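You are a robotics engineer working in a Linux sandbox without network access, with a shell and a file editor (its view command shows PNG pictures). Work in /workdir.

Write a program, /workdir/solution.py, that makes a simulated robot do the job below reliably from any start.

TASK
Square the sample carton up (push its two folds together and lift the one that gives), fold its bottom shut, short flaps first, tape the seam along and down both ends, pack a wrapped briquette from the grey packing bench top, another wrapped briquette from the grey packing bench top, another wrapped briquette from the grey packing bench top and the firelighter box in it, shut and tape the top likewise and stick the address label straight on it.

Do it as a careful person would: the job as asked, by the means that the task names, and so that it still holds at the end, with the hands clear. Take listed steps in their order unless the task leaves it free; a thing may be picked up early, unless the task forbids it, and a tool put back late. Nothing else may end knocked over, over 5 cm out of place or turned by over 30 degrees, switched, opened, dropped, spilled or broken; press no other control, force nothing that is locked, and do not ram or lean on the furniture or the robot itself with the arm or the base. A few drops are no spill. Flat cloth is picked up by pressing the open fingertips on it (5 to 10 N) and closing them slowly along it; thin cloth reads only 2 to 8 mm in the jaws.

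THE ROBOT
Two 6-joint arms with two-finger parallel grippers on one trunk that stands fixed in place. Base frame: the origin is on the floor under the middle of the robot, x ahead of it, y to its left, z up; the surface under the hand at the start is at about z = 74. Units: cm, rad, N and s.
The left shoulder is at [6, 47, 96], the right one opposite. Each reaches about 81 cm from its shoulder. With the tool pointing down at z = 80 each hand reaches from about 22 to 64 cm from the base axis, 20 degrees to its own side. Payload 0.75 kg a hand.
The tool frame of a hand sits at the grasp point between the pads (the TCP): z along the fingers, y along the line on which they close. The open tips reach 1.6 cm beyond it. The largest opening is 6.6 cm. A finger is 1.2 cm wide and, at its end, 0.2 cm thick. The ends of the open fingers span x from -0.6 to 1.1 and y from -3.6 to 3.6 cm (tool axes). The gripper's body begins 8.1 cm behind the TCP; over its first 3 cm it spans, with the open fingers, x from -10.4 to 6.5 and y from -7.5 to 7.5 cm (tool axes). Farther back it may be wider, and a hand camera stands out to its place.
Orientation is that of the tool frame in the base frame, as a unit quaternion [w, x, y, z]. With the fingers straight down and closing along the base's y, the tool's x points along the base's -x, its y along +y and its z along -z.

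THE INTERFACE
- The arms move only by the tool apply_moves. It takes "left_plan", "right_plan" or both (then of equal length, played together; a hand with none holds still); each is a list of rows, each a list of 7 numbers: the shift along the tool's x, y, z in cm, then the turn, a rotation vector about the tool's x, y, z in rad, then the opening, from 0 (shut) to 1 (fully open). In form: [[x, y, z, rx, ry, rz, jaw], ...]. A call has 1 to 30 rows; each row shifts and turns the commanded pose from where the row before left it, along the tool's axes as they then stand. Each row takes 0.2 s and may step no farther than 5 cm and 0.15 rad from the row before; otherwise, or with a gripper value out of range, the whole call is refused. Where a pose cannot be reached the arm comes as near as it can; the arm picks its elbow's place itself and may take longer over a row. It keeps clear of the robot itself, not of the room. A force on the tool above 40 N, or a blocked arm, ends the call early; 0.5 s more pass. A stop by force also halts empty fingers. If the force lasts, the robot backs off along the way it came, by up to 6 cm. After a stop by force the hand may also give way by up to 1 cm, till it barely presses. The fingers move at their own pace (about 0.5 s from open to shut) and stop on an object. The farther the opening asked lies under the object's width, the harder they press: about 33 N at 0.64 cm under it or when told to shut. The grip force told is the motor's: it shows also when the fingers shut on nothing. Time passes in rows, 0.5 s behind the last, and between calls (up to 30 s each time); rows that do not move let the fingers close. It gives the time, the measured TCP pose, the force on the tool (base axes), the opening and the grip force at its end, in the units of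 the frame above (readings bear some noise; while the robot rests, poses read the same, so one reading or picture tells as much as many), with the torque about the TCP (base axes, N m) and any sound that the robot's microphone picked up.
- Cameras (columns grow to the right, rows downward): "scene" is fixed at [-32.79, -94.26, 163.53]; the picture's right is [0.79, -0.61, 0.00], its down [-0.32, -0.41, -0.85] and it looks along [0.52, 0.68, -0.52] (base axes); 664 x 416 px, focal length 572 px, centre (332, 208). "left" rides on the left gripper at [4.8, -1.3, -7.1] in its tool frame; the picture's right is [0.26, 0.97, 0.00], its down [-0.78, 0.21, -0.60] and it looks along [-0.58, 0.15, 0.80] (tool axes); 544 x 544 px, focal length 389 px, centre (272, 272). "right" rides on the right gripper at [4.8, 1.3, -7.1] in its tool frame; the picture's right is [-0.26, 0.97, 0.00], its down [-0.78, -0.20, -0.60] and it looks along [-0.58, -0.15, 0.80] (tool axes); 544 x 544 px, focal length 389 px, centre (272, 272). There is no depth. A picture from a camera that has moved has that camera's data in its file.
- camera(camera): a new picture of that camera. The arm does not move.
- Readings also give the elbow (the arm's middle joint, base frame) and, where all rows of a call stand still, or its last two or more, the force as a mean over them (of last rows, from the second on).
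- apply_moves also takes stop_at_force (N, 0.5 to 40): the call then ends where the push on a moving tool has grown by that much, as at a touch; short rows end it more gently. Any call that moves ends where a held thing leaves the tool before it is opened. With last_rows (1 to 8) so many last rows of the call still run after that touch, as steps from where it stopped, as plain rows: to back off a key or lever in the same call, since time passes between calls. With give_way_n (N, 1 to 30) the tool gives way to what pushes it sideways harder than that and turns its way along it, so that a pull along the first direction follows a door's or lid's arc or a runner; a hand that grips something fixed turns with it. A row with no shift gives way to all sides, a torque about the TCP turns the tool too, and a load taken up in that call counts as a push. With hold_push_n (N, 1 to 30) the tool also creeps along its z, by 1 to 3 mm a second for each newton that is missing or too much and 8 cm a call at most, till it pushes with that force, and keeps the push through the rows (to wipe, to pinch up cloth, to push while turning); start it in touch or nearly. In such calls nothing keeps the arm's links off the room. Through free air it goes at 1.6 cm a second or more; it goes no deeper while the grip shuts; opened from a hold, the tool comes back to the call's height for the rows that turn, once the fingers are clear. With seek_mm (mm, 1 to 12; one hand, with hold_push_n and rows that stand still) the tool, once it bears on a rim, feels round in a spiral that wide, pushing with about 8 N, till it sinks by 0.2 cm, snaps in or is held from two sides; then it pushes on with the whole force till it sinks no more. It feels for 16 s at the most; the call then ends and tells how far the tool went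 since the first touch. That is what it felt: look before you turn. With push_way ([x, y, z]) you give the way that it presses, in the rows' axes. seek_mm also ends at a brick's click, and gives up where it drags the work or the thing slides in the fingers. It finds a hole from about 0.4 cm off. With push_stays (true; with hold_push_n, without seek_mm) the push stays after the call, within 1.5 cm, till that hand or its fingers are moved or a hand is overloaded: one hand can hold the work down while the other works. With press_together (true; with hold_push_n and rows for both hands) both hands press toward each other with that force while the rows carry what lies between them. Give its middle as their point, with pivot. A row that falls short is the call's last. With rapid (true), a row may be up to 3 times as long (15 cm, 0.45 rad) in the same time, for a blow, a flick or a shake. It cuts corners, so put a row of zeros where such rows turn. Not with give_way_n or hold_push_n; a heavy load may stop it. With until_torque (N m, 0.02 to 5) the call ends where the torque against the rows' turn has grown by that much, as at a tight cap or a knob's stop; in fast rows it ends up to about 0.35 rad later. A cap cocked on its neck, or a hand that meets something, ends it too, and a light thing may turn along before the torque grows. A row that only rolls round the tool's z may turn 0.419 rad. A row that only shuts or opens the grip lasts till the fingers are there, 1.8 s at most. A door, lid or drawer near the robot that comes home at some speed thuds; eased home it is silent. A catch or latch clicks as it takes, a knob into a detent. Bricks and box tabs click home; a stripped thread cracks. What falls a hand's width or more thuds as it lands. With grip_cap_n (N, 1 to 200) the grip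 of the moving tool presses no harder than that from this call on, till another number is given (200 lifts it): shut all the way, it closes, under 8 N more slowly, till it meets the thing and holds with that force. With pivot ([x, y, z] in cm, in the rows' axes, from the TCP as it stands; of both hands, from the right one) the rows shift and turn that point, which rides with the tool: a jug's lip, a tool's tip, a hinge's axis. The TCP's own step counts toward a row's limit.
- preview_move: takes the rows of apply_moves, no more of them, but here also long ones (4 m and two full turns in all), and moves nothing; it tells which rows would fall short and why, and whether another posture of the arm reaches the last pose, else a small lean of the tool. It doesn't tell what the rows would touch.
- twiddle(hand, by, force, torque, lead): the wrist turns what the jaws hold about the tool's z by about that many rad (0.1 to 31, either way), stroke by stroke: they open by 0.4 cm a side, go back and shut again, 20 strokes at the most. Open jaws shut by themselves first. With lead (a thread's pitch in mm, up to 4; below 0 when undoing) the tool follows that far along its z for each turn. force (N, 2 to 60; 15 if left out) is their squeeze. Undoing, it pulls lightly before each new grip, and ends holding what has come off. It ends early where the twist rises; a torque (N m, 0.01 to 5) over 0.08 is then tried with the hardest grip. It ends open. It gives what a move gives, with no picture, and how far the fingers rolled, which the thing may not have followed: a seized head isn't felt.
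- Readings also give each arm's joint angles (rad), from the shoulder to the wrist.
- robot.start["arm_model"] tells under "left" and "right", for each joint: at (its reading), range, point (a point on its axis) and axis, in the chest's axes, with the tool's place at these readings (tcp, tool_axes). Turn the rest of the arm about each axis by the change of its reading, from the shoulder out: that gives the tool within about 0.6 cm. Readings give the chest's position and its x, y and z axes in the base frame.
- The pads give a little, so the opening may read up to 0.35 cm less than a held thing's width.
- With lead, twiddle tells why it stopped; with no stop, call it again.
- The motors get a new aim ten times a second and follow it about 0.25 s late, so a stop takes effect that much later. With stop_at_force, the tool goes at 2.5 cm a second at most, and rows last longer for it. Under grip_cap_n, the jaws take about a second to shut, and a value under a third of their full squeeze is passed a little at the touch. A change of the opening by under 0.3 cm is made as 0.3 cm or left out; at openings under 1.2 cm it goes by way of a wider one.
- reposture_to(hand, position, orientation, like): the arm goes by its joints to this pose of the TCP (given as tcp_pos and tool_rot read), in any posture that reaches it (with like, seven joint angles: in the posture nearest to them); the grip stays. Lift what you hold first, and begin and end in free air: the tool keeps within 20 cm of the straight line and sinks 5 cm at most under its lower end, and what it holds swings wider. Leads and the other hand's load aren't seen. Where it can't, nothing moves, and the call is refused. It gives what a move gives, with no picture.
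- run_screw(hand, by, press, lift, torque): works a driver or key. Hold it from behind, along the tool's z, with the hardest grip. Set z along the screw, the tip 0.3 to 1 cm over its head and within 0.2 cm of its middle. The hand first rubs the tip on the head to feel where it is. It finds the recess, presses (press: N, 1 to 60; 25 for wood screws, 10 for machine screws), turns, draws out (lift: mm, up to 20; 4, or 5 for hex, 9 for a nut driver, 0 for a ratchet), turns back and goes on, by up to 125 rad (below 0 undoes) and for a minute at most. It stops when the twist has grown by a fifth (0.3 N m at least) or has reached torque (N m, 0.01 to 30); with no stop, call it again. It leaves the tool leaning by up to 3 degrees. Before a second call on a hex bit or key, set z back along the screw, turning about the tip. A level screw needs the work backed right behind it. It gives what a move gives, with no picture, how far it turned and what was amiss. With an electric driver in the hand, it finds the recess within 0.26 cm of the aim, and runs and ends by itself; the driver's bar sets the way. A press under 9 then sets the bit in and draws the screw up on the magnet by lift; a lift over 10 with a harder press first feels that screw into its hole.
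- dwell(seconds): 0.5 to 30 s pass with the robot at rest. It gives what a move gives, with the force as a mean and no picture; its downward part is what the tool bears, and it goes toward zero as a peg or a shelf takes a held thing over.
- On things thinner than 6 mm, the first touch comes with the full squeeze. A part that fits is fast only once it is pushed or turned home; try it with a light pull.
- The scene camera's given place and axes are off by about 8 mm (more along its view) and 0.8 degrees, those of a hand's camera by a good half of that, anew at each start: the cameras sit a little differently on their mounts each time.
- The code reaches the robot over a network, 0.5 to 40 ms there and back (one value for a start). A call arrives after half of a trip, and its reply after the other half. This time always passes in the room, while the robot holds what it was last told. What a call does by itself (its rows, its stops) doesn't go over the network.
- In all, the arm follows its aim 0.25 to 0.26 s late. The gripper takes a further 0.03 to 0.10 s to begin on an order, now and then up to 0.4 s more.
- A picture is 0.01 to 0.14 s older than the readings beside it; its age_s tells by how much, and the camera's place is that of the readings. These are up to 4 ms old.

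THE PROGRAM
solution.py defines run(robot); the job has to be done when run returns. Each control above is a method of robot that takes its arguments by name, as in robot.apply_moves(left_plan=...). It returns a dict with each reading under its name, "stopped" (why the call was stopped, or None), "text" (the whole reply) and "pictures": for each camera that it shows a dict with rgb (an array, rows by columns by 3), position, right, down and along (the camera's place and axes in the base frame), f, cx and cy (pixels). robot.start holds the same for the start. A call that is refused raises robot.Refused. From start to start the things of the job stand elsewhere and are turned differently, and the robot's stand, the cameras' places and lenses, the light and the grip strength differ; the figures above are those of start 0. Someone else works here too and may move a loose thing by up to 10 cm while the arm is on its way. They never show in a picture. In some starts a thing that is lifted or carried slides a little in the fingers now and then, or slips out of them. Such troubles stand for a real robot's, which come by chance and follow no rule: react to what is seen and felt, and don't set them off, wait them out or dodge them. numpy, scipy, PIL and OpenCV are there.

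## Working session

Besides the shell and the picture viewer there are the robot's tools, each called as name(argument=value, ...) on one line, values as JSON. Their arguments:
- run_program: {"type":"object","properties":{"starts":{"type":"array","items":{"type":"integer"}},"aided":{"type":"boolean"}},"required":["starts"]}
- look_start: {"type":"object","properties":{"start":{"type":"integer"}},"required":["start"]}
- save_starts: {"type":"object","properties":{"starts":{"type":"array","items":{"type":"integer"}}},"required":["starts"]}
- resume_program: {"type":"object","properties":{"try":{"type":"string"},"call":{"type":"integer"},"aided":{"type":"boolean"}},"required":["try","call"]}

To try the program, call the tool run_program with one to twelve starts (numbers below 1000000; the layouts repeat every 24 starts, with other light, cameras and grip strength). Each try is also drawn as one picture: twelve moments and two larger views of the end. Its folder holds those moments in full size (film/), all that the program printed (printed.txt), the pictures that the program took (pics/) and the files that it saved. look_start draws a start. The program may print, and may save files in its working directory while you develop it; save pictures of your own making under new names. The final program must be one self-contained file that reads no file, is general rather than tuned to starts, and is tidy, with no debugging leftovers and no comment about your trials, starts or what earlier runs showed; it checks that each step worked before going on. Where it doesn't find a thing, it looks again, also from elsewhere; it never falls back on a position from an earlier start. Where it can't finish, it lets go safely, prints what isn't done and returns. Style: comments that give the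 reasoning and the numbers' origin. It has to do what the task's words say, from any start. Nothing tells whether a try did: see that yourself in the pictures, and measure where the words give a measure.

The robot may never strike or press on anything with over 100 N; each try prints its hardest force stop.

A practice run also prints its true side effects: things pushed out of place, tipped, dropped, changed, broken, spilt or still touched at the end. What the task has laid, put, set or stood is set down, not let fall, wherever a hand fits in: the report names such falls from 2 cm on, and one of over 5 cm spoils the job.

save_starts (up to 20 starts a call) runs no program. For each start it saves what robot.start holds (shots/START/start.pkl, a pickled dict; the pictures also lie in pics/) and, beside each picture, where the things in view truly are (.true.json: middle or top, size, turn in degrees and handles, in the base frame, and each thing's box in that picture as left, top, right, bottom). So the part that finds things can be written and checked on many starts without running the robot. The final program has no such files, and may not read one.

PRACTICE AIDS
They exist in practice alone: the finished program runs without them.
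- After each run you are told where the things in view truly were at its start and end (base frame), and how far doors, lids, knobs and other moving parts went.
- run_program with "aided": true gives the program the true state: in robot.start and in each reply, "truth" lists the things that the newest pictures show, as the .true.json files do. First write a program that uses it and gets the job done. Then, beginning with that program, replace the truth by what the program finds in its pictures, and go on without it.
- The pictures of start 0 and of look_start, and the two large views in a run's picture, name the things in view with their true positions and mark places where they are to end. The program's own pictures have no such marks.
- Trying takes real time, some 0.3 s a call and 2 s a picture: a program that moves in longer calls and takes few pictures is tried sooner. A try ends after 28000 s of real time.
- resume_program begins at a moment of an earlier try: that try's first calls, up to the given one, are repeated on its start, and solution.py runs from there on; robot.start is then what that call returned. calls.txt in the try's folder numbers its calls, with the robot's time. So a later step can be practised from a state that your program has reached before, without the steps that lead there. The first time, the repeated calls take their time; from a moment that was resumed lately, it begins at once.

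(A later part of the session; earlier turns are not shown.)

```bash
cd /workdir && cat src2/c_bot.py src2/d_things.py src2/z_dev.py
```

```text
# ----------------------------------------------------------------------------------------------
# Both arms: checked moves among the known things
# ----------------------------------------------------------------------------------------------

# The robot's own plate (front edge and top triangulated from hand pictures), the arms' feet on
# it, and the camera pole.
ROBOT_BODY = [block(Pose(), (-30, -62, 70), (17.7, 62, 83.6)),
              block(Pose(), (-2, 39, 83), (14, 55, 93)), block(Pose(), (-2, -55, 83), (14, -39, 93)),
              block(Pose(), (1, 42, 93), (11, 52, 101)), block(Pose(), (1, -52, 93), (11, -42, 101)),
              block(Pose(), (-30, -8, 83), (-6, 8, 170))]


class Mover:
    def __init__(self, robot):
        self.robot, self.reply = robot, robot.start
        self.arms = {hand: Arm(hand) for hand in HANDS}
        self.world = {"bench": [block(Pose(), (0, -150, 0), (150, 150, BENCH))], "robot": ROBOT_BODY}
        self.heard = ""  # the sounds of the last move
        self.random = np.random.default_rng(0)

    # -- readings

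    def joints(self, hand):
        return np.delete(np.array(self.reply[hand + "_joint angles"], float), 2)

    def where(self, hand):
        return self.arms[hand].tool(self.joints(hand))

    def aim(self, hand):
        return self.arms[hand].tool()

    def opening(self, hand):
        return self.reply[hand + "_finger_gap"]

    # -- commands

    def settle(self, hand, q=None, push=np.zeros(6)):
        """Send the arm to q (or where it is) by an absolute command, so that its aim is known."""
        arm = self.arms[hand]
        q = self.joints(hand) if q is None else q
        command = q - arm.sag(q, push)
        pose = arm.tool(command, true=False)
        x, y, z, w = Rotation.from_matrix(pose.R).as_quat()
        self.reply = self.robot.reposture_to(hand=hand, position=pose.p.tolist(),
                                             orientation=[w, x, y, z],
                                             like=np.insert(command, 2, 0).tolist())
        arm.q, arm.push, arm.sent, arm.trend = q, push, pose, np.zeros(6)

    def play(self, paths, rest=0):
        """Run {hand: (joint rows, gaps, pushes)} and then `rest` still rows."""
        first, count = 0, max(len(path[0]) for path in paths.values()) + rest
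        self.heard = ""
        while first < count:
            plans = {}
            for hand, (Q, gaps, pushes) in paths.items():
                arm, rows = self.arms[hand], []
                for i in np.minimum(np.arange(first, min(first + 30, count)), len(Q) - 1):
                    arm.trend = np.clip(arm.trend + (Q[i] - arm.q) / .003, -1, 1)
                    arm.q, arm.gap, arm.push = Q[i], float(gaps[i]), pushes[i]
                    command = arm.q - arm.sag(arm.q, arm.push) + DEAD_BAND * arm.trend
                    pose = arm.tool(command, true=False)
                    row, arm.sent = arm.sent.inv() @ pose, pose
                    rows.append([*row.p.tolist(), *rotvec(row.R).tolist(), arm.gap / OPEN])
                plans[hand + "_plan"] = rows
            self.reply = self.robot.apply_moves(**plans)
            self.heard += str(self.reply.get("heard", ""))
            if self.reply["stopped"]:
                for hand in paths:  # after a stop the robot's aim is where the arm stands
                    arm = self.arms[hand]
                    arm.q, arm.push = self.joints(hand), np.zeros(6)
                    arm.sent = arm.tool(arm.q - arm.sag(arm.q), true=False)
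                raise Trouble(self.reply["stopped"])
            # The robot gives up on a row that rolls a nearly straight wrist. Going there by the
            # joints gets past it.
            short = [re.search(r"\d+", str(note)) for key, note in self.reply.items()
                     if "out of reach" in key]
            first += int(short[0].group()) + 1 if short else 30
            for hand, (Q, _, pushes) in paths.items() if short else ():
                i = min(first, len(Q)) - 1
                self.settle(hand, Q[i], pushes[i])

    def aims(self, hand, way):
        """A way may be a pose, an aim or a list of them; a gap holds till the next is given."""
        gap, full = self.arms[hand].gap, []
        for point in way if isinstance(way, list) else [way]:
            point = copy.copy(point) if isinstance(point, Aim) else Aim(point)
            gap = point.gap = gap if point.gap is None else point.gap
            full.append(point)
        return full

    def go(self, step=2.0, turn=0.1, rest=0, **ways):
        """Move in straight lines through the given aims, `step` cm and `turn` rad a row."""
        for hand, way in ways.items():
            ways[hand] = self.aims(hand, self.aim(hand)) + self.aims(hand, way)
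            ways[hand][0].push = self.arms[hand].push
        paths, cuts = {}, 1
        for hand, (P, R, gaps, pushes) in interpolate(ways, step, turn).items():
            Q = self.arms[hand].solve(P, R, self.arms[hand].q[3])
            if joint_room(Q[1:]) < -0.2 or np.any((Q[1:] > JOINT_HIGH) | (Q[1:] < JOINT_LOW)):
                raise Trouble(f"the {hand} arm cannot reach along its way")
            paths[hand] = Q, gaps, pushes
            cuts = np.maximum(cuts, np.ceil(np.abs(np.diff(Q, axis=0)).max(1) / .2))
        times = np.r_[0, np.cumsum(cuts)]  # no joint is to turn by more than 0.2 rad in a row
        self.play({hand: [interp1d(times, column, axis=0)(np.arange(1, times[-1] + 1))
                          for column in path] for hand, path in paths.items()}, rest)

    def grip(self, hand, gap):
        arm = self.arms[hand]
        self.play({hand: ([arm.q], [gap], [arm.push])}, rest=3)
        return self.opening(hand)

    # -- planning

    def hull(self, hand, Q=None, gaps=None):
        arm = self.arms[hand]
        gaps = self.opening(hand) if gaps is None or len(arm.load) else gaps
        return arm.spheres(arm.q if Q is None else Q, gaps)

    def clearance(self, hull, other=None, touch=(), poke=(), ignore=()):
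        """For each row, the room round an arm.

        Fingers and load may meet the things in `touch`, the fingertips alone those in `poke`.
        """
        centres, radii = hull
        room, n = np.full(len(centres), 99.0), np.arange(len(radii))
        for name, boxes in self.world.items():
            if name not in ignore:
                part = ((n >= FINGERS) & (n < FINGERS + len(BODY) + 9) if name in touch else
                        (n != 0) & (n != len(FINGER)) if name in poke else n)
                room = np.minimum(room, (box_distance(centres[:, part], boxes) - radii[part]).min(1))
        if other is not None:
            apart = norm(centres[:, :, None] - other[0][:, None]) - radii[:, None] - other[1]
            room = np.minimum(room, apart.min((1, 2)) - 1)  # the robot keeps about 1 cm itself
        return room

    def rate(self, ways, beat=-99.0, **kinds):
        """Least room (cm) along ways that are played together, and the postures to begin in.

        A joint's room counts as 1 cm for each 0.05 rad. Of equally good postures the one nearer
        to the present one wins. Ways that cannot `beat` a given room are not looked at in full.
        """
        rows = interpolate({hand: self.aims(hand, way) for hand, way in ways.items()}, 2.5, .2)
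        room, paths = 99.0, {}
        for hand, (P, R, *_) in rows.items():
            arm = self.arms[hand]
            both = [arm.solve(P, R, flip=flip) for flip in (1, -1)]
            paths[hand] = max(both, key=lambda Q: min(joint_room(Q), .2) - .003 * norm(Q[0] - arm.q))
            room = min(room, 20 * joint_room(paths[hand]), wrist_room(paths[hand]))
        other = None
        for hand, Q in paths.items():
            if room > beat:
                hull = self.hull(hand, Q, rows[hand][2])
                room, other = min(room, self.clearance(hull, other, **kinds).min()), hull
        return room, {hand: Q[0] for hand, Q in paths.items()}

    def choose(self, what, options, make, enough=1.5, need=0.2, **kinds):
        """The first option whose ways, make(*option), have enough room, or else the roomiest."""
        best = (-99.0,)
        for option in options:
            ways = make(*option)
            room, starts = self.rate(ways, beat=best[0], **kinds)
            if room > best[0]:
                best = room, option, ways, starts
            if room >= enough:
                break
        if best[0] < need:
            raise Trouble(f"there is no room to {what}")
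        return best[1:]

    def route(self, hand, goal, gap, margin):
        """Postures from here to the goal, joined by clear straight lines in joint space."""
        start, other = self.arms[hand].q, self.hull(OTHER[hand])
        ends = np.array([start, goal])
        tight = self.clearance(self.hull(hand, ends, gap), other) - .15

        def clear(a, b):
            Q = np.linspace(a, b, int(norm((b - a) * vec(55, 55, 45, 18, 25, 14)) / 2) + 2)
            # The robot is given poses, so it cannot be told to roll a straight wrist.
            if np.abs(Q[:, 4]).min() < .15 and abs(b[3] - a[3]) > abs(b[4] - a[4]) + .05:
                return False
            # Near its ends a route need only be as clear as they are.
            need = np.minimum(margin, (tight + 4 * norm(Q[:, None] - ends)).min(1))
            return bool((self.clearance(self.hull(hand, Q, gap), other) >= need).all())

        if clear(start, goal):
            return [start, goal]
        trees = [[start]], [[goal]]  # each entry is a route from that tree's root
        for n in range(500):
            # Detours begin small and lean upward (shoulder back), where the free air is.
            spread = min(1, .15 + n / 100)
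            via = start + self.random.uniform() * (goal - start)
            via += spread * self.random.normal((0, -.4, -.2, 0, 0, 0), (.4, .35, .4, .8, .7, .8))
            via = np.clip(via, JOINT_LOW + vec(1.2, .5, .5, .1, .1, .1), JOINT_HIGH - .1)
            joined = []
            for tree in trees:
                for branch in sorted(tree, key=lambda b: norm(b[-1] - via) + .2 * len(b))[:2]:
                    if clear(branch[-1], via):
                        tree.append(branch + [via])
                        joined.append(branch)
                        break
            if len(joined) == 2:
                points, k = joined[0] + [via] + joined[1][::-1], 1
                while k < len(points) - 1:
                    if clear(points[k - 1], points[k + 1]):
                        del points[k]
                    else:
                        k += 1
                return points
        raise Trouble(f"the {hand} arm finds no clear way")

    def travel(self, hand, goal, gap=None, margin=2.5, pace=1.0):
        """Go through free air to a posture, easing in and out so that the arm does not swing."""
        arm = self.arms[hand]
        gap = arm.gap if gap is None else gap
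        points, rows = self.route(hand, goal, max(gap, self.opening(hand)), margin), []
            P, R = arm.chain(np.linspace(a, b, 21))[:2]
            turn = Rotation.from_matrix(R[:-1].transpose(0, 2, 1) @ R[1:]).magnitude().max()
            n = max(20 * norm(np.diff(P, axis=0)).max() / 4, 20 * turn / .125,
                    np.abs(b - a).max() / .15)  # within a row's 5 cm and 0.15 rad
            steps = np.r_[.4, np.ones(math.ceil(max(n / pace - .8, 0))), .4]
            rows += [a + (b - a) * t for t in np.cumsum(steps) / steps.sum()]
        self.play({hand: (rows, [gap] * len(rows), np.zeros((len(rows), 6)))})
        if np.abs(self.joints(hand) - goal).max() > .05:
            self.settle(hand, goal)

    def begin(self, ways, starts, **how):
        """Bring the hands to the first poses of their ways."""
        def room(hand):
            mine, other = self.hull(hand, starts[hand]), self.hull(OTHER[hand])
            return self.clearance(mine, other, ignore=self.world)[0]

        for hand in sorted(ways, key=room, reverse=True):
            self.travel(hand, starts[hand], self.aims(hand, ways[hand])[0].gap, **how)


# ----------------------------------------------------------------------------------------------
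# The things of the job. Their sizes were measured in calibrated hand pictures.
# ----------------------------------------------------------------------------------------------

LENGTH, WIDTH, BOARD = 22.0, 15.0, 0.3  # the carton's inside, and its card
LONG_HINGE, SHORT_HINGE = 5.1, 4.7  # from the middle of the walls to the flaps' creases
FLAP = 7.55
BOTTOM, TOP = -1, 1


class Carton:
    """x runs along the seams, z toward the top, from the middle. Walls 0 and 2 are the long ones.

    As the flat carton lies, wall 0 is on the bench and x points to the left fold.
    """

    def __init__(self, pose, skew):
        self.pose, self.skew = pose, skew  # skew: degrees between the walls at the two folds
        self.flaps = {end: np.zeros(4) for end in (BOTTOM, TOP)}  # degrees inward

    def wall(self, i):
        """The frame in the middle of a wall's inner face (y inward), and its half sizes."""
        a, b = LENGTH / 2 * X, WIDTH / 2 * heading(180 - self.skew)
        middle, along = ((-b, a), (a, b), (b, -a), (-a, -b))[i]
        frame = self.pose @ Pose(middle, axes(Z, x=along))
        return frame, norm(along), SHORT_HINGE if i % 2 else LONG_HINGE

    def flap(self, end, i, degrees=None):
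        """The frame on a flap's crease: z out along the flap, y to its inner side."""
        frame, _, hinge = self.wall(i)
        a = self.flaps[end][i] if degrees is None else degrees
        return frame @ Pose(end * hinge * Z, axes((0, sin(a), end * cos(a)), x=end * X))

    def panels(self):
        boxes = []
        for i in range(4):
            frame, half, hinge = self.wall(i)
            boxes.append(block(frame, (-half, -BOARD, -hinge), (half, 0, hinge)))
            boxes += [block(self.flap(end, i), (BOARD - half, -BOARD, 0), (half - BOARD, 0, FLAP))
                      for end in (BOTTOM, TOP)]
        return boxes


def gun_boxes(gun):
    return [block(gun, (-6, -1.2, -2), (8, 1.2, 2)), block(gun, (7.8, -3, -2.9), (18.6, 7.8, 2.9)),
            block(gun, (17, -4.9, -2.9), (24.3, 2, 2.6))]


def feeder_boxes(feeder):
    return [block(feeder, (-5.9, -6, 0), (5.9, 6, 7.5)), block(feeder, (-8.4, -3.8, 7.2), (0, 3.8, 7.6))]


def leaflet_boxes(foot):
    return [block(foot @ Pose(R=about(Y, 28)), (0, -21, 0), (3, 21, 30.5))]


# ---- development hooks (never part of the final file)
import pickle, time, copy
np.set_printoptions(precision=2, suppress=True, linewidth=170)
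def plain(o):
    if isinstance(o,Pose): return ('Pose',o.p,o.R)
    if type(o).__name__ in globals() and hasattr(o,'__dict__') and type(o).__module__==Pose.__module__: return ('Obj',type(o).__name__,plain(o.__dict__))
    if isinstance(o,dict): return {k:plain(v) for k,v in o.items()}
    if isinstance(o,(list,tuple)): return type(o)(plain(v) for v in o)
    return copy.deepcopy(o)
def unplain(o):
    if isinstance(o,tuple) and len(o)==3 and isinstance(o[0],str):
        if o[0]=='Pose': return Pose(o[1],o[2])
        if o[0]=='Obj':
            x=object.__new__(globals()[o[1]]);x.__dict__.update(unplain(o[2]));return x
    if isinstance(o,dict): return {k:unplain(v) for k,v in o.items()}
    if isinstance(o,(list,tuple)): return type(o)(unplain(v) for v in o)
    return o
class Spy:
    def __init__(s,robot):
        s._r=robot;s.start=robot.start;s.Refused=robot.Refused;s.n=0;s.log=[];s.pics=[];s.states={};s.job=None;s.truth={};s.verbose=True
        s.take(robot.start)
    def take(s,r):
        s.fresh={}
        for t in r.get('truth') or []: s.fresh.setdefault(t['name'].replace('sample carton ',''),t)
        s.truth.update(s.fresh)
    def __getattr__(s,name):
        def call(**kw):
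            r=getattr(s._r,name)(**kw);s.n+=1;j=s.job
            s.states[s.n]=plain({k:v for k,v in j.__dict__.items() if k not in('robot','reply','views','shots')})
            if name=='camera':
                pic=dict(r['pictures'][kw['camera']]);s.take(r)
                pic.update(cam=kw['camera'],n=s.n,truth=r.get('truth'),read={k:v for k,v in j.reply.items() if k not in('pictures','truth','text','arm_model')});s.pics.append(pic)
            else:
                s.log.append((s.n,name,{k:v for k,v in r.items() if k not in('pictures','truth','text')}))
                extra={k:v for k,v in r.items() if not k.startswith(('left_','right_','chest')) and k not in('t','text','truth','pictures','stopped') and 'allow' not in k and 'stop' not in k}
                for h in HANDS:
                    if h+'_plan' in kw and (s.verbose or r['stopped'] or extra):
                        a=j.arms[h];m=a.tool(np.delete(r[h+'_joint angles'],2));c=a.tool()
                        print(f'#{s.n} {h[0]}',c.p.round(1),'d',(m.p-c.p).round(1),'r%.1f'%np.degrees(norm(rotvec(m.R.T@c.R))),'F',np.round(r[h+'_ft_force']),'g',r[h+'_finger_gap'],(r['stopped'] or '')[:90],extra or '')
                if name=='reposture_to' and s.n>2: print(f'#{s.n} reposture',kw['hand'],np.array(j.reply[kw['hand']+'_joint angles'])-kw['like'])
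            return r
        return call
def angles(j,*cams):
    s=j.robot;T={}
    for c in cams: s.camera(camera=c);T.update(s.fresh)
    if not cams: T=s.fresh
    s.last=T
    d={''.join(w[0] for w in k.split()[:2]):t['now'] for k,t in T.items() if 'now' in t}
    w=d.pop('bw',None);w=None if w is None else round(180-w,1);w=d.pop('lw',w);w=d.pop('rw',w)
    print('   #%d wall'%s.n,w,' '.join(f'{k}={v:.0f}' for k,v in sorted(d.items(),key=lambda kv:kv[0][::-1])),*[(t.get('centre',t.get('top')),t.get('yaw'),t.get('tilt')) for k,t in T.items() if k in('sample carton',)])
STATE=None
def run(robot):
    spy=Spy(robot);j=spy.job=globals().get('Job',Mover)(spy)
    try:
        if STATE:
            spy.n=STATE[0];j.__dict__.update(unplain(STATE[1]))
            for a in j.arms.values(): a.__dict__.setdefault('push',np.zeros(6))
            if 'left_tcp_pos' not in j.reply: j.reply=spy.dwell(seconds=.5)
        main(j)
    finally: pickle.dump(dict(log=spy.log,pics=spy.pics,states=spy.states),open('log.pkl','wb'))
def usecal(j,st=18):
    C={18:(([.12,.1,-.3,.07,.72,2.3],[.14,.03,-.18]),([.39,.06,.18,-1.08,-.07,1.4],[.13,-.1,-.18]))}[st]
    for h,c in zip(HANDS,C): j.arms[h].offset=np.radians(c[0]);j.arms[h].shift=vec(*c[1])
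```

```bash
cd /workdir && cat exp/w.py
```

```text
TIP=vec(-.3,0,1.6)
def lean(d,tau): return axes(d*sin(tau)-Z*cos(tau),x=-d*cos(tau)-Z*sin(tau))
def tip(p,d,tau): return placed(lean(d,tau),TIP,p)
GUN=flat((27,43.6),10,76.9)
def world18(j):
    usecal(j)
    for h in HANDS: j.settle(h)
    j.world.update(gun=gun_boxes(GUN),feeder=feeder_boxes(flat((47.1,-14.5),0)),leaflet=leaflet_boxes(flat((59.7,14),0)),
        goods=[block(flat((27,y),0),(-6,-1.9,0),(6,1.9,3.8)) for y in(-11.5,-18.9,-26.3)],walls=[block(Pose(),(-50,70,0),(100,90,200)),block(Pose(),(80,-100,0),(100,90,200))])
NAMES=('front','left','back','right')
def truecarton(T,old=None):
    sk=[T[k]['now'] if k!='back wall' else 180-T[k]['now'] for k in('left wall','right wall','back wall') if k in T]
    C=Carton(Pose(),np.mean(sk) if sk else old.skew if old else 90);A=[];B=[];DA=[];DB=[]
    for i,k in enumerate(NAMES):
        f=C.wall(i)[0];w=T.get(k+' wall' if i else 'sample carton')
        if w: A.append(f.p-.15*f.y);B.append(w['centre'])
        if w and i: DA.append(-Z);DB.append(w['axis'])
        for e,n in((BOTTOM,'bottom'),(TOP,'top')):
            t=T.get(f'{k} {n} flap');C.flaps[e][i]=t['now'] if t else old.flaps[e][i] if old else 0
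            if t: g=C.flap(e,i);A+=[g.p-.15*f.y,g.p-.15*f.y+3.8*g.z];B+=[t['pivot'],t['centre']];DA.append(-g.x);DB.append(t['axis'])
    A=np.array(A);B=np.array(B,float)
    R=Rotation.align_vectors(np.vstack([B-B.mean(0),5*np.array(DB)]),np.vstack([A-A.mean(0),5*np.array(DA)]))[0].as_matrix()
    C.pose=Pose(B.mean(0)-R@A.mean(0),R);return C
def tcarton(j):
    C=j.carton=truecarton(j.robot.last,getattr(j,'carton',None));j.world['carton']=C.panels()
    print('   carton',C.pose.p,'x %.1f'%bearing(C.pose.x),'z',C.pose.z,round(C.skew,1),*[C.flaps[e].round() for e in(-1,1)]);return C
CAMP={'left':vec(4.8,-1.3,-7.1),'right':vec(4.8,1.3,-7.1)}
CAMA={'left':unit([-.58,.15,.8]),'right':unit([-.58,-.15,.8])}
def viewpose(h,eye,at,up=Z):
    a=unit(CAMA[h]+vec(-.15,0,-.1));F0=axes(a,x=X);F1=axes(np.array(at,float)-eye,x=-np.array(up,float));R=F1@F0.T
    return Pose(np.array(eye,float)-R@CAMP[h],R)
def goto(j,h,pose,gap=None,**kw):
    room,st=j.rate({h:[pose]},**kw)
    if room<0.5: print('  room',h,round(room,1))
    j.travel(h,st[h],gap)
def peek(j,h,eye,at,up=Z):
    goto(j,h,viewpose(h,vec(*eye),at,up));angles(j,h)
def dwell(j,s): j.reply=j.robot.dwell(seconds=s)
GU=5.
HOLD=Pose((GU,0,0),axes(-Z,x=-X))   # tool in gun frame
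ROLLER=vec(23.1,-3.7,0)
def takegun(j,h='left',gun=GUN):
    g=gun@HOLD
    goto(j,h,g+Z*7,5.5);j.go(**{h:g},step=1);print('gap',j.grip(h,0))
    j.world.pop('gun',None)
def why(j,ways,touch=(),ignore=(),poke=()):
    rows=interpolate({h:j.aims(h,w) for h,w in ways.items()},2.5,.2);H={}
    for h,(P,R,g,_) in rows.items():
        a=j.arms[h];both=[a.solve(P,R,flip=f) for f in(1,-1)];Q=max(both,key=joint_room)
        low=JOINT_LOW.copy();low[2]=ELBOW_OFFSET+.3;m=np.minimum(Q-low,JOINT_HIGH-Q);k=np.unravel_index(m.argmin(),m.shape)
        out=f'{h} n={len(Q)} joint{k[1]} row{k[0]} {20*m.min():.1f};';c,r=H[h]=j.hull(h,Q,g)
        for n,b in j.world.items():
            if n in ignore: continue
            d=box_distance(c,b)-r
            if n in touch: d[:,:FINGERS]=99;d[:,FINGERS+len(BODY)+9:]=99
            if n in poke: d[:,[0,len(FINGER)]]=99
            k=np.unravel_index(d.argmin(),d.shape)
            if d.min()<2: out+=f' {n} row{k[0]} s{k[1]} {d.min():.1f};'
        print(out)
    if len(H)==2:
        (c,r),(c2,r2)=H['left'],H['right'];d=norm(c[:,:,None]-c2[:,None])-r[:,None]-r2-1;k=np.unravel_index(d.argmin(),d.shape);print('apart',[int(v) for v in k],d.min().round(1))
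def wallhold(C,s,phi,gam,off=(0,0),out=0):
    # tool in the carton's frame on the wall at s*x; phi: where the mount side points (deg about x from carton z)
    up=about(X,phi)@Z;d=-s*X
    R=axes(d*cos(gam)-up*sin(gam),x=-up)
    return placed(R,vec(-.3 if gam>0 else .8,0,1.6),vec(s*(11.3+out),*off))
def poke(p,d,tau,roll):
    # closed fingers leaning tau from the vertical, pointing along d; ball of the tip at p
    return placed(lean(d,tau)@about(Z,roll),vec(.25,0,1.15),p)
def foldway(C,end,i,angs,r,t0,t1,roll,side=0,gap=0):
    d=C.wall(i)[0].y
    return [Aim(poke(C.flap(end,i,a)@vec(side,-.8,r),d,t0+(t1-t0)*np.clip(a/135,0,1),roll),gap) for a in angs]
def see(j): angles(j,'left','right','scene');return tcarton(j)
def poke2(p,z,roll): return placed(axes(z,x=-Z+1e-3*X)@about(Z,roll),vec(.25,0,1.15),p)
def pinchpose(C,i,sg,inw,up,end=-1):
    f=C.wall(i)[0];n=f.y;R=axes(-Z,y=sg*n)@about(Y,-11)
    return placed(R,vec(.25,0,1.6),f.p+Z*(4.7+up)+n*inw-unit(R[:,0]*vec(1,1,0))*1.6)
def longways(C,angs,tl,out,rl,rr,F=0,end=-1,ids=(2,0)):
    W={}
    for h,i,s,roll in(('left',ids[0],1,rl),('right',ids[1],-1,rr)):
        n=C.wall(i)[0].y;z=unit(-Z*cos(tl)-s*C.pose.x*sin(tl)+n*np.tan(np.radians(out)))
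        W[h]=[Aim(poke2(C.flap(end,i,a)@vec(0,-.8,5.8)+s*C.pose.x*(a>60),z,roll),0,C.flap(end,i,a).y*F*np.clip(a/20,0,1)) for a in angs]
    return W
def gunaim(c,tilt,d=Y,F=(0,0,0)):
    z=np.cross(d,Z);R=about(-z,tilt)@axes(z,x=Z);loc=HOLD.inv()@ROLLER
    return Aim(placed(R,loc,np.array(c,float)),0,np.array(F,float),loc)
def gunload():
    S=[(u,0,0,2.3) for u in(-4,-1,2)]+[(13.3+2.6*cos(a),2.4+2.6*sin(a),0,3.6) for a in range(0,360,60)]+[(u,v,w,1.4) for u,v in((23,-3.6),(21,-1.5),(19.5,-3)) for w in(-1.6,1.6)]
    S=vec(*S);S[:,:3]=HOLD.inv()@S[:,:3];return S
def inhand(j,h='left'):
    # true pose of the gun in the tool frame
    t=j.robot.truth.get('red tape gun')
    if not t or not j.robot.verbose: return HOLD.inv()
    T=j.where(h).inv();a,b=T@t['handles'][0],T@t['centre'];N=HOLD.inv()
    R=Rotation.align_vectors([b-a],[N.R@vec(9.34,1.7,0)])[0].as_matrix();G=Pose(a,R@N.R)
    print('   inhand rot',np.degrees(rotvec(R)).round(1),'roller',G@ROLLER,'world',j.where(h)@(G@ROLLER));return G
def gunaim2(G,c,tilt,d,F=(0,0,0)):
    w=-np.cross(d,Z);R=about(w,tilt)@axes(w,x=-Z);T=placed(R,ROLLER,c)@G.inv()
    a=Aim(T,0,np.array(F,float),G@ROLLER);a.push+=Aim(T,0,3.5*Z,G@vec(11.5,1,0)).push;return a
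def rollways(j,goal,v,pl,gl0,gl1,pr,gr0,gr1,oz=0):
    C=j.carton;P0=C.pose;W={};rest=rotvec(goal.R@(P0.R@about(X,v)).T)
    for h,s,phi,g0,g1 in(('left',1,pl,gl0,gl1),('right',-1,pr,gr0,gr1)):
        hold=lambda t,out=0:wallhold(C,s,phi,np.interp(t,(0,g0[1],1),(g0[0],0,g1)) if isinstance(g0,tuple) else g0+(g1-g0)*t,(0,oz),out)
        w=[Aim(P0@hold(0,2.5),OPEN),P0@hold(0),Aim(P0@hold(0),force=-s*P0.x*10)]
        for t in np.linspace(0,1,int(abs(v)/15)+1):
            P=Pose(P0.p+(goal.p-P0.p)*t,rot(rest*t)@P0.R@about(X,v*t));low=min((P@vec(a,b,c))[2] for a in(-11,11) for b in(-7.8,7.8) for c in(-12.7 if C.flaps[-1][0]<80 else -5.3,12.7));P=P+Z*max(BENCH+1.5-low,(abs(v)>100)*(88-P.p[2]-14*max(0,t-.5)))
            w.append(Aim(P@hold(t),force=-s*P.x*10))
        w+=[Aim(goal@hold(1),force=-s*goal.x*10),goal@hold(1),goal@hold(1,2.5)];W[h]=w
    return W
def doways(j,W,st,**kw):
    j.begin(W,st);j.go(**kw,**{h:w[1:] for h,w in W.items()})
def shortfold(j,end):
    C=j.carton;angs=[-25,0,20,45,70,90,112,125,112,90,70,50]
    def mk(t1,rl,rr):
        W={'left':foldway(C,end,1,angs,4,50,t1,rl),'right':foldway(C,end,3,angs,4,50,t1,rr)}
        return {h:w+[w[-1].pose.back(4)+Z*3] for h,w in W.items()}
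    P=C.panels();j.world['long']=P[0:3]+P[6:9]+[P[3],P[9]]
    o,W,st=j.choose('fold',[(t1,rl,rr) for t1 in(24,) for rl in(135,-135,110,-110,90,-90) for rr in(135,-135,110,-110,90,-90)],mk,ignore=('carton',),touch=('long',),need=-1);print(o);why(j,W,ignore=('carton',))
    del j.world['long'];doways(j,W,st,step=.7)
def crease(j,end,i):
    C=j.carton;seq=[(1.5,6,6.6),(1.5,-3.8,6.6),(.8,-3.8,3),(.15,-3.8,0),(.15,-3.8,0),(.15,-3.8,0),(.15,-3.8,0),(.15,-3.8,0),(.8,-3.8,3),(1.5,-3.8,6.6),(1.5,-3.8,6.6),(1.5,6,6.6)]
    o,W,st=j.choose('crease',[(1,),(-1,)],lambda sg:{'left':[Aim(pinchpose(C,i,sg,a,b),g) for a,b,g in seq]},touch=('carton',),need=-9);why(j,W,touch=('carton',))
    doways(j,W,st,step=.7)
def longfold(j,end):
    C=j.carton;angs=[-25,0,20,45,70,90,90,70,45,20]
    def mk(ids,rl,rr):
        W=longways(C,angs,40,15,rl,rr,6,end,ids)
        for w in W.values():
            for a in w[-2:]: a.push*=0
        return W
    o,W,st=j.choose('long',[(ids,rl,rr) for ids in((2,0),(0,2)) for rl in(90,-90,0) for rr in(90,-90,0)],mk,touch=('carton',),need=-9);print(o);why(j,W,touch=('carton',))
    doways(j,W,st,step=.7)
def pair(j,what,options,make,enough=1.5,need=.2,**kinds):
    good={}
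    for h in HANDS:
        R=[(min(j.rate({h:make(h,*o)},**kinds)[0],enough),-k,o) for k,o in enumerate(options)];good[h]=[r[2] for r in sorted(R,reverse=True)[:4]]
    return j.choose(what,list(itertools.product(*good.values())),lambda a,b:{'left':make('left',*a),'right':make('right',*b)},enough,need,**kinds)
def longfold(j,end):
    C=j.carton;angs=[-25,0,20,45,70,90,90,70,45,20]
    left=min((0,2),key=lambda i:C.wall(i)[0].y@vec(-1,1,0));d=C.pose.x*np.sign(C.pose.x[1])
    def mk(h,b,tau,roll):
        i=left if h=='left' else 2-left;R0=heading(bearing(C.pose.p-j.arms[h].shoulder)+b)
        return [Aim(poke(C.flap(end,i,a)@vec(0,-.8,5.8)-3*d,R0,tau,roll),0,C.flap(end,i,a).y*6*np.clip(a/20,0,1)*(k<8)) for k,a in enumerate(angs)]
    o,W,st=pair(j,'long',[(b,t,r) for b in(0,20,-20,40,-40) for t in(50,35) for r in(0,90,-90)],mk,touch=('carton',),need=-9);print(o);why(j,W,touch=('carton',))
    doways(j,W,st,step=.7)

def backfold(j,end,i,h,top=90):
    C=j.carton;n=C.wall(i)[0].y;d=C.pose.x*np.sign(C.pose.x[1]);off=-6*d*(1-i%2);P=C.panels()
    angs=[0,15,30,50,70,top,top,70,50,30]
    def mk(g,b,tau,roll):
        R0=heading(bearing(C.pose.p-j.arms[g].shoulder)+b);at=lambda p,F=0*Z:Aim(poke(p+off,R0,tau,roll),0,F)
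        if g==h: return [at(C.flap(end,i,-25)@vec(0,-.8,5.8))]+[at(C.flap(end,i,a)@vec(0,-.8,5.8),C.flap(end,i,a).y*6*np.clip(a/15,0,1)*(k<8)) for k,a in enumerate(angs)]
        p=C.flap(end,(i+2)%4,0)@vec(0,-.8,-1.3);return [at(p+2.5*n)]+[at(p,-n*5*(0<a<60 and k<5)) for k,a in enumerate(angs)]
    o,W,st=pair(j,'long',[(b,t,r) for b in(0,25,-25,50,-50,80,-80) for t in(55,35) for r in(0,90,-90)],mk,enough=.1,poke=('carton',),need=-9);print(o);why(j,W,poke=('carton',))
    doways(j,W,st,step=.7)
def hookway(C,end,i,angs,s,lam,roll,F=6,r=5.8,dl=38):
    f=C.wall(i)[0];n=f.y;m=n*cos(dl)-Z*sin(dl);tp=24 if roll%180 else 20
    R=about(m,lam)@axes(-Z*cos(dl-tp)-n*sin(dl-tp),x=n)@about(Z,roll);W=[]
    for k,a in enumerate(angs):
        g=C.flap(end,i,a);e=max(dl-a,0);p=g@vec(0,-.8-(FLAP-r)*np.tan(np.radians(min(e,45))),r)+s
        W.append(Aim(placed(R,vec(.25,0,1.15),p),0,(g.y*cos(e)-g.z*sin(e))*F*np.clip(a/12,0,1)*(a>=max(angs[:k+1]) or a>60)))
    return W
def backfold(j,end,i,h,top=90,watch=True):
    C=j.carton;n=C.wall(i)[0].y;d=C.pose.x*np.sign(C.pose.x[1]);off=-4*d*(1-i%2);g=OTHER[h]
    angs=[-15,0,12,24,38,55,72,top,top,70,50,35]
    o,W,st=j.choose('hook',[(l,r) for l in(0,20,-20,35,-35,50,-50) for r in(0,180,90,-90)],lambda l,r:{h:hookway(C,end,i,angs,off,l,r)},enough=.7,touch=('carton',),need=-9);print(o)
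    def mk(b,tau,roll):
        R0=heading(bearing(C.pose.p-j.arms[g].shoulder)+b);at=lambda p,F=0*Z:Aim(poke(p+off,R0,tau,roll),0,F)
        p=C.flap(end,(i+2)%4,0)@vec(0,-.8,-1.3);return {g:[at(p+2.5*n)]+[at(p,-n*(a.push[:3]@n)) for a in W[h][1:-1]]+[at(p+2.5*n)],h:W[h]}
    o,W,st=j.choose('back',[(b,t,r) for b in(0,25,-25,50,-50,80,-80) for t in(55,35) for r in(0,90,-90)],mk,enough=.1,touch=('carton',),need=-9) if 0 else j.choose('back',[(b,t,r) for b in(0,25,-25,40,-40,50,-50,80,-80) for t in(55,35,70) for r in(0,90,-90)],lambda *o:{g:mk(*o)[g]},enough=.1,poke=('carton',),need=-9)[:1]+(W,st)
    W=mk(*o);st=j.rate(W)[1];print(o);why(j,W,touch=('carton',))
    j.begin(W,st)
    for k in range(1,len(angs)):
        j.go(step=.7,**{q:w[k] for q,w in W.items()})
        if watch and k in(2,3,4,5,7): angles(j,'scene')
HOLD=Pose((6.3,0,.8),axes((sin(15),0,-cos(15)),x=-X))
def holdaim(j,s,up,g,F=0,tau=48):
    C=j.carton;d=C.pose.x*np.sign(C.pose.x[1]);return Aim(placed(lean(d,tau),vec(.8,0,1.6),C.pose.p+Z*(5.25+up)+d*s),g,-Z*F)
def gaim(j,s,up,tilt,F=(0,0,0),side=0):
    C=j.carton;d=C.pose.x*np.sign(C.pose.x[1]);return gunaim2(j.G,C.pose.p+d*s+Z*(5.25+1.15+up)+side*np.cross(Z,d),tilt,d,F)
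def rel(j):
    C=j.carton;d=C.pose.x*np.sign(C.pose.x[1]);v=j.robot.verbose;t=j.robot.fresh.get('red tape gun');G=j.G
    if t and v:
        T=j.where('left').inv();a,b=T@t['handles'][0],T@t['centre'];N=HOLD.inv()
        R=Rotation.align_vectors([b-a],[N.R@vec(9.34,1.7,0)])[0].as_matrix();G=Pose(a,R@N.R);print('   inhand',np.degrees(rotvec(R)).round(1),end='')
    g=j.where('left')@G;p=g@ROLLER-C.pose.p;print('   roller s %.1f side %.1f up %.1f tilt %.0f'%(p@d,p@np.cross(Z,d),p[2]-6.4,np.degrees(np.arctan2(-g.x@d,-g.x[2]))));return G
HOLD=Pose((6.,0,1.),axes((sin(3),0,-cos(3)),x=X))
def sidehold(j):
    C=j.carton;d=C.pose.x*np.sign(C.pose.x[1]);top=Pose(C.pose.p+Z*5.25,axes(Z,x=d))
    j.world['lane']=[block(top,(-24,-3.5,-6),(20,3.5,32))]
    def mk(s,b,tau,roll):
        at=lambda up,F=0:Aim(poke(top@vec(s,-6.2,.5+up),heading(bearing(d)+b),tau,roll),0,-F*Z)
        return {'right':[at(3),at(0),at(0,15)]}
    o,W,st=j.choose('side',[(s,b,t,r) for s in(-4,-7) for b in(60,45,30) for t in(40,50) for r in(0,45,-45,90,-90)],mk,enough=.6,touch=('carton',),need=-9);print(o);why(j,W,touch=('carton',))
    del j.world['lane'];doways(j,W,st,step=.7)
def gunaim2(G,c,tilt,d,F=(0,0,0)):
    w=-np.cross(d,Z);R=about(w,tilt)@axes(w,x=-Z);T=placed(R,ROLLER,c)@G.inv()
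    a=Aim(T,0,np.array(F,float),G@ROLLER);a.push+=Aim(T,0,3.5*Z,G@vec(11.5,1,0)).push
    a.pose=T.turned(about(w,3.5*(a.push[3:]@w)/100),T.p);return a
```

```bash
cd /workdir && for f in s4 s5 a1 a2 t5 t6 t7 u1 u2; do echo "## $f"; cat exp/$f.py; done; cat mk.py go dry.py d2.py show.py py
```

```text
## s4
def main(j):
    world18(j);x=Y;L=vec(34.5,32.5,74.3);Rr=L-37*x;H=vec(34.5,3,74.35)
    def st(th,be,tl,tr,up=0,back=0):
        return tip(H+Z*up+22*(cos(be)*x+sin(be)*Z)+x*(.2+back)+Z*.2,-x,tl),tip(H+Z*(up-.7)+15*(-cos(th-be)*x+sin(th-be)*Z)-x*(.2+back),x,tr)
    stop=tip(L+x*.6+Z*.1,-x,23)
    S=[(stop+Z*6,tip(Rr-x*1.2+Z*6,x,12)),(stop,tip(Rr-x*1.2+Z*.15,x,12)),(stop,tip(Rr+x*2.2+Z*.15,x,12)),(stop,tip(Rr+x*3.6+Z*6,x,12)),(stop,tip(Rr+x*4.6+Z*9.5,x,12)),
       st(52,8,30,18,.5),st(80,18,40,30),st(100,23,48,35),st(116,26,48,35),st(100,10,48,35),st(90,2.5,48,35),st(90,2.5,48,35,back=2.5)]
    ways={h:[s[k] for s in S] for k,h in enumerate(HANDS)}
    room,starts=j.rate(ways,touch=('bench',));print(room,starts)
    j.begin(ways,starts)
    for s in S[1:]:
        j.go(left=s[0],right=s[1],step=.8);angles(j,'scene')
    j.reply=j.robot.dwell(seconds=10);angles(j,'left','right','scene');tcarton(j)
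## s5
def main(j):
    x=Y;H=vec(34.5,3,74.35)
    def st(th,be,tl,tr,up=0,back=0):
        return tip(H+Z*up+22*(cos(be)*x+sin(be)*Z)+x*(.2+back)+Z*.2,-x,tl),tip(H+Z*(up-.7)+15*(-cos(th-be)*x+sin(th-be)*Z)-x*(.2+back),x,tr)
    for s in [st(126,36,50,40),st(136,46,52,45),st(146,56,52,48),st(156,66,52,48),st(146,56,52,48),st(131,41,52,48),st(115,25,52,48),st(100,10,50,40),st(90,2.5,50,40,back=2.5)]:
        j.go(left=s[0],right=s[1],step=.8);angles(j,'scene')
    dwell(j,1);angles(j,'left','right','scene');tcarton(j)
    j.go(left=j.aim('left').back(4),right=j.aim('right').back(4)+Z*10-Y*15)
    for y in (24,6):
        peek(j,'left',(49,y,101),(66,y,88))
## a1
def main(j):
    j.go(left=j.aim('left').back(4),right=j.aim('right').back(2));C=see(j)
    goal=Pose((36,18,86.6),axes(-Z,x=heading(65)));v=90*np.sign(C.pose.y[2])
    o,W,st=j.choose('roll',[(-90,35,g1,-90,35,g2) for g1 in(20,5,-20) for g2 in(20,5,-20)],lambda *o:rollways(j,goal,v,*o),ignore=('carton',),need=-.5);print(o)
    doways(j,W,st,step=1);see(j)
    shortfold(j,-1);see(j)
    j.go(right=j.aim('right')-j.carton.pose.x*12)
    for i in(1,3): crease(j,-1,i);see(j)
    j.go(left=j.aim('left')+j.carton.pose.x*15+Z*6)
    longfold(j,-1);see(j)
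## a2
def main(j):
    see(j);backfold(j,-1,0,'left');see(j);backfold(j,-1,2,'right');see(j)
## t5
def main(j):
    C=j.carton;d=C.pose.x;g=GUN@HOLD
    goto(j,'left',g+Z*8,5.5)
    j.go(left=g,step=1.5,rest=2);j.grip('left',0);j.world.pop('gun')
    j.go(left=j.aim('left')+Z*8);j.arms['left'].load=gunload();angles(j,'left');j.G=inhand(j)
    goto(j,'left',gaim(j,4,5,25).pose);j.go(left=gaim(j,-1,2,25));angles(j,'right');j.G=rel(j)
    for a in ((-1,0,25),(1,0,25),(1,0,25,-2*Z),(3,0,25,-2*Z),(3,0,25,-4*Z),(5,0,25,-4*Z),(5,0,25,-6*Z),(7,0,25,-6*Z),(9,0,25,-6*Z)):
        j.go(left=gaim(j,*a),step=.7);j.robot.camera(camera='right');rel(j);print(j.arms['left'].q)
## t6
def main(j):
    C=j.carton;d=C.pose.x
    for a in ((11.3,0,30,-4*Z),(12.4,-.2,45,-3*Z),(13,-1.2,55,-2*Z-d*1),(12.5,-2.2,60,-3*d),(12.45,-4.2,60,-4*d),(12.45,-6.4,60,-4*d),(12.45,-6.4,45,-3*d),(12.45,-6.4,35,-2*d),(14,-6.4,45),(16,-6.4,45),(19,-6.4,45),(23,-6.4,45),(23,0,45),(20,6,45)):
        j.go(left=gaim(j,*a),step=.7);j.robot.camera(camera='scene');rel(j)
    j.robot.camera(camera='right')
    j.go(right=[holdaim(j,-8,0,4.6),holdaim(j,-8,7,4.6)],step=1);angles(j,'right','scene')
## t7
def main(j):
    C=j.carton;d=C.pose.x;angles(j,'scene');j.G=rel(j);t=-35;D=2.5
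    for a in ((-15,-7.2,t),(-12.45,-7.2,t),(-12.45,-7.2,t,4.5*d),(-12.45,-5.5,t,4.5*d+Z),(-12.45,-5.5,t,6.5*d+Z),(-12.45,-3.5,t,6.5*d+D*Z),(-12.45,-1.7,t,6*d+D*Z),(-12.6,-1.7,t,D*Z),(-12.8,.8,-20,D*Z),(-10.3,.8,-10,d*D),(-10.3,0,-10,d*D),(-10.3,0,-10,d*D-8*Z),(-3,0,-10,d*D-8*Z),(10.5,0,-10,d*D-8*Z),
      (10.5,0,-10,d*D),(13.5,.5,30,d*D),(13.5,.3,62,d*D),(13.3,-2.2,64,-D*Z),(12.45,-2.2,64,-D*Z),(12.45,-2.2,64,-D*Z-6*d),(12.45,-7,64,-6*d-D*Z),(12.45,-7,56,-5*d),(12.45,-7,50,-4*d),(12.45,-7,44,-3*d),(12.45,-7,38,-2*d),(16,-7,45),(18,6,45)):
        j.go(left=gaim(j,*a),step=.7);j.robot.camera(camera='scene');rel(j)
    j.go(right=[j.aim('right'),j.aim('right')+Z*4]);see(j)
## u1
def main(j):
    C=j.carton;g=GUN@HOLD
    goto(j,'left',g+Z*8);j.go(left=g+.2*Z,step=1.5);j.grip('left',5.5);j.arms['left'].load=np.zeros((0,4));j.go(left=g+Z*8);j.world['gun']=gun_boxes(GUN)
    j.go(right=j.aim('right').back(6));C=see(j)
    goal=Pose((*C.pose.p[:2],79.25),axes(Z,x=C.pose.x));best=None
    opts=[(p,g0,g1) for g0 in(-25,-10,-40) for g1 in(40,25) for p in(0,20,-20,45,-45)];R=[]
    for v in(180,-180):
        o,W,st=pair(j,'flip',opts,lambda h,*o:rollways(j,goal,v,*o,*o)[h],ignore=('carton',),need=-99,enough=2);R.append((j.rate(W,ignore=('carton',))[0],v,o,W,st));print(R[-1][:3])
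    o,W,st=max(R,key=lambda r:r[0])[2:];why(j,W,ignore=('carton',))
    j.begin(W,st)
    for a,b in((1,3),(3,7),(7,10),(10,13),(13,16),(16,17),(17,19)):
        j.go(step=1,**{h:W[h][a:b] for h in HANDS});angles(j,'scene');print(j.arms['left'].q,j.arms['right'].q)
    see(j)
## u2
def main(j):
    C=j.carton
    goal=Pose((*C.pose.p[:2],79.25),axes(Z,x=C.pose.x));best=None
    opts=[(p,(g0,m),g1) for m in(.5,.3,.7) for g0 in(-25,-15,-40) for g1 in(40,28) for p in(0,20,-20,45,-45)];R=[]
    for v in(180,-180):
        o,W,st=pair(j,'flip',opts,lambda h,*o:rollways(j,goal,v,*o,*o)[h],ignore=('carton',),need=-99,enough=2);R.append((j.rate(W,ignore=('carton',))[0],v,o,W,st));print(R[-1][:3])
    o,W,st=max(R,key=lambda r:r[0])[2:];why(j,W,ignore=('carton',))
    j.begin(W,st)
    for a,b in((1,3),(3,7),(7,10),(10,13),(13,16),(16,17),(17,19)):
        j.go(step=1,**{h:W[h][a:b] for h in HANDS});angles(j,'scene');print(j.arms['left'].q,j.arms['right'].q)
    see(j)
import sys,pickle,glob,os
# mk.py [final] exp/x.py [run[:start] call]
a=sys.argv[1:];files=[x for x in a if x.endswith('.py')];rest=[x for x in a if not x.endswith('.py') and x!='final']
src=sorted(glob.glob('/workdir/src2/*.py'))
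if 'final' in a: src=[s for s in src if 'z_dev' not in s]
t=''.join(open(f).read() for f in src)+''.join('\n'+open(f).read() for f in files)
if rest:
    r=rest[0].split(':');d=glob.glob(f'/workdir/runs/{int(r[0]):03d}_start{r[1] if len(r)>1 else "*"}')[0]
    st=pickle.load(open(d+'/log.pkl','rb'))['states'][int(rest[1])]
    t+=f'\nSTATE=pickle.loads({pickle.dumps((int(rest[1]),st))!r})\n'
open('/workdir/solution.py','w').write(t)
#!/bin/bash
# go exp.py RUN CALL
python3 mk.py exp/w.py "$@" && ./py dry.py "${@: -2}" 2>&1 | tail -${T:-25}
# dry.py RUN CALL : run solution.py against an ideal robot that shows the truth as of that call
import sys,runpy,pickle,glob,os,numpy as np
r=sys.argv[1].split(':');L=pickle.load(open(glob.glob(f'/workdir/runs/{int(r[0]):03d}_start{r[1] if len(r)>1 else "*"}')[0]+'/log.pkl','rb'));N=int(sys.argv[2])
G={'__name__':'sol'};exec(compile(open('/workdir/solution.py').read(),'solution.py','exec'),G);os.chdir('/workdir/tmp')
spy=[]
old=G['Spy'].__init__
def init(s,r): old(s,r);s.verbose=False;spy.append(s)
G['Spy'].__init__=init
oa=G['angles']
def ang(j,*c):
    T={}
    for k in c: j.robot.camera(camera=k);T.update(j.robot.fresh)
    j.robot.last=T
G['angles']=ang
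class R:
    class Refused(Exception): pass
    start=[x[2] for x in L['log'] if x[0]<=N][-1]
    def camera(s,camera):
        p=([p for p in L['pics'] if p['n']<=N and p['cam']==camera] or L['pics'])[-1];return dict(pictures={camera:p},truth=p['truth'])
    def any(s,**kw):
        j=spy[0].job;o=dict(s.start);o['stopped']=None
        for h,a in j.arms.items():
            o[h+'_joint angles']=np.insert(a.q,2,0);o[h+'_finger_gap']=a.gap
            for row in kw.get(h+'_plan',[]): assert np.linalg.norm(row[:3])<=5 and np.linalg.norm(row[3:6])<=.15,row
        return o
    apply_moves=dwell=reposture_to=any
G['run'](R());print('dry ok',spy[0].n)
import glob,pickle,sys,json
from PIL import Image,ImageDraw
for _f in sorted(glob.glob('/workdir/src2/*.py'))+['/workdir/exp/w.py']: exec(compile(open(_f).read(),_f,'exec'))
def load(run,st='*'):
    return pickle.load(open(glob.glob(f'/workdir/runs/{int(run):03d}_start{st}')[0]+'/log.pkl','rb'))
def sheet(ims,cols,name='a.png',scale=1.,labels=None):
    ims=[cv2.resize(np.ascontiguousarray(i),None,fx=scale,fy=scale,interpolation=cv2.INTER_AREA if scale<1 else cv2.INTER_CUBIC) for i in ims]
    h=max(i.shape[0] for i in ims);w=max(i.shape[1] for i in ims);S=np.zeros((h*-(-len(ims)//cols),w*cols,3),np.uint8)
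    for k,i in enumerate(ims):
        if i.ndim==2: i=np.dstack([i]*3)
        if labels: cv2.putText(i,str(labels[k]),(3,14),0,.5,(0,255,0),1)
        S[k//cols*h:k//cols*h+i.shape[0],k%cols*w:k%cols*w+i.shape[1]]=i
    Image.fromarray(S).save('/workdir/tmp/'+name)
class Fake:
    class Refused(Exception): pass
def jobat(run,call,st='*'):
    L=load(run,st);r=Fake();r.start=[x[2] for x in L['log'] if x[0]<=call][-1]
    j=object.__new__(globals().get('Job',Mover));Mover.__init__(j,r);j.__dict__.update(unplain(L['states'][call]));return j
import sys
from dev import *
# show.py run[:start] cam cols scale [call numbers]
a=sys.argv[1].split(':');L=load(int(a[0]),'start'+a[1] if len(a)>1 else '');cams=sys.argv[2];crop=None;sel=sys.argv[5:]
if sel and sel[0].startswith('c='): crop=list(map(int,sel[0][2:].split(',')));sel=sel[1:]
def ok(n): return not sel or any((int(s.split('-')[0])<=n<=int(s.split('-')[-1])) for s in sel)
P=[p for p in L['pics'] if p['cam'][0] in cams and ok(p['n'])]
sheet([p['rgb'] if not crop else p['rgb'][crop[1]:crop[3],crop[0]:crop[2]] for p in P],int(sys.argv[3]),'a.png',float(sys.argv[4]),['%d%s'%(p['n'],p['cam'][0]) for p in P])
#!/bin/bash
PYTHONPATH=/workdir:$PYTHONPATH OMP_NUM_THREADS=1 OPENBLAS_NUM_THREADS=1 exec python3 "$@"
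```

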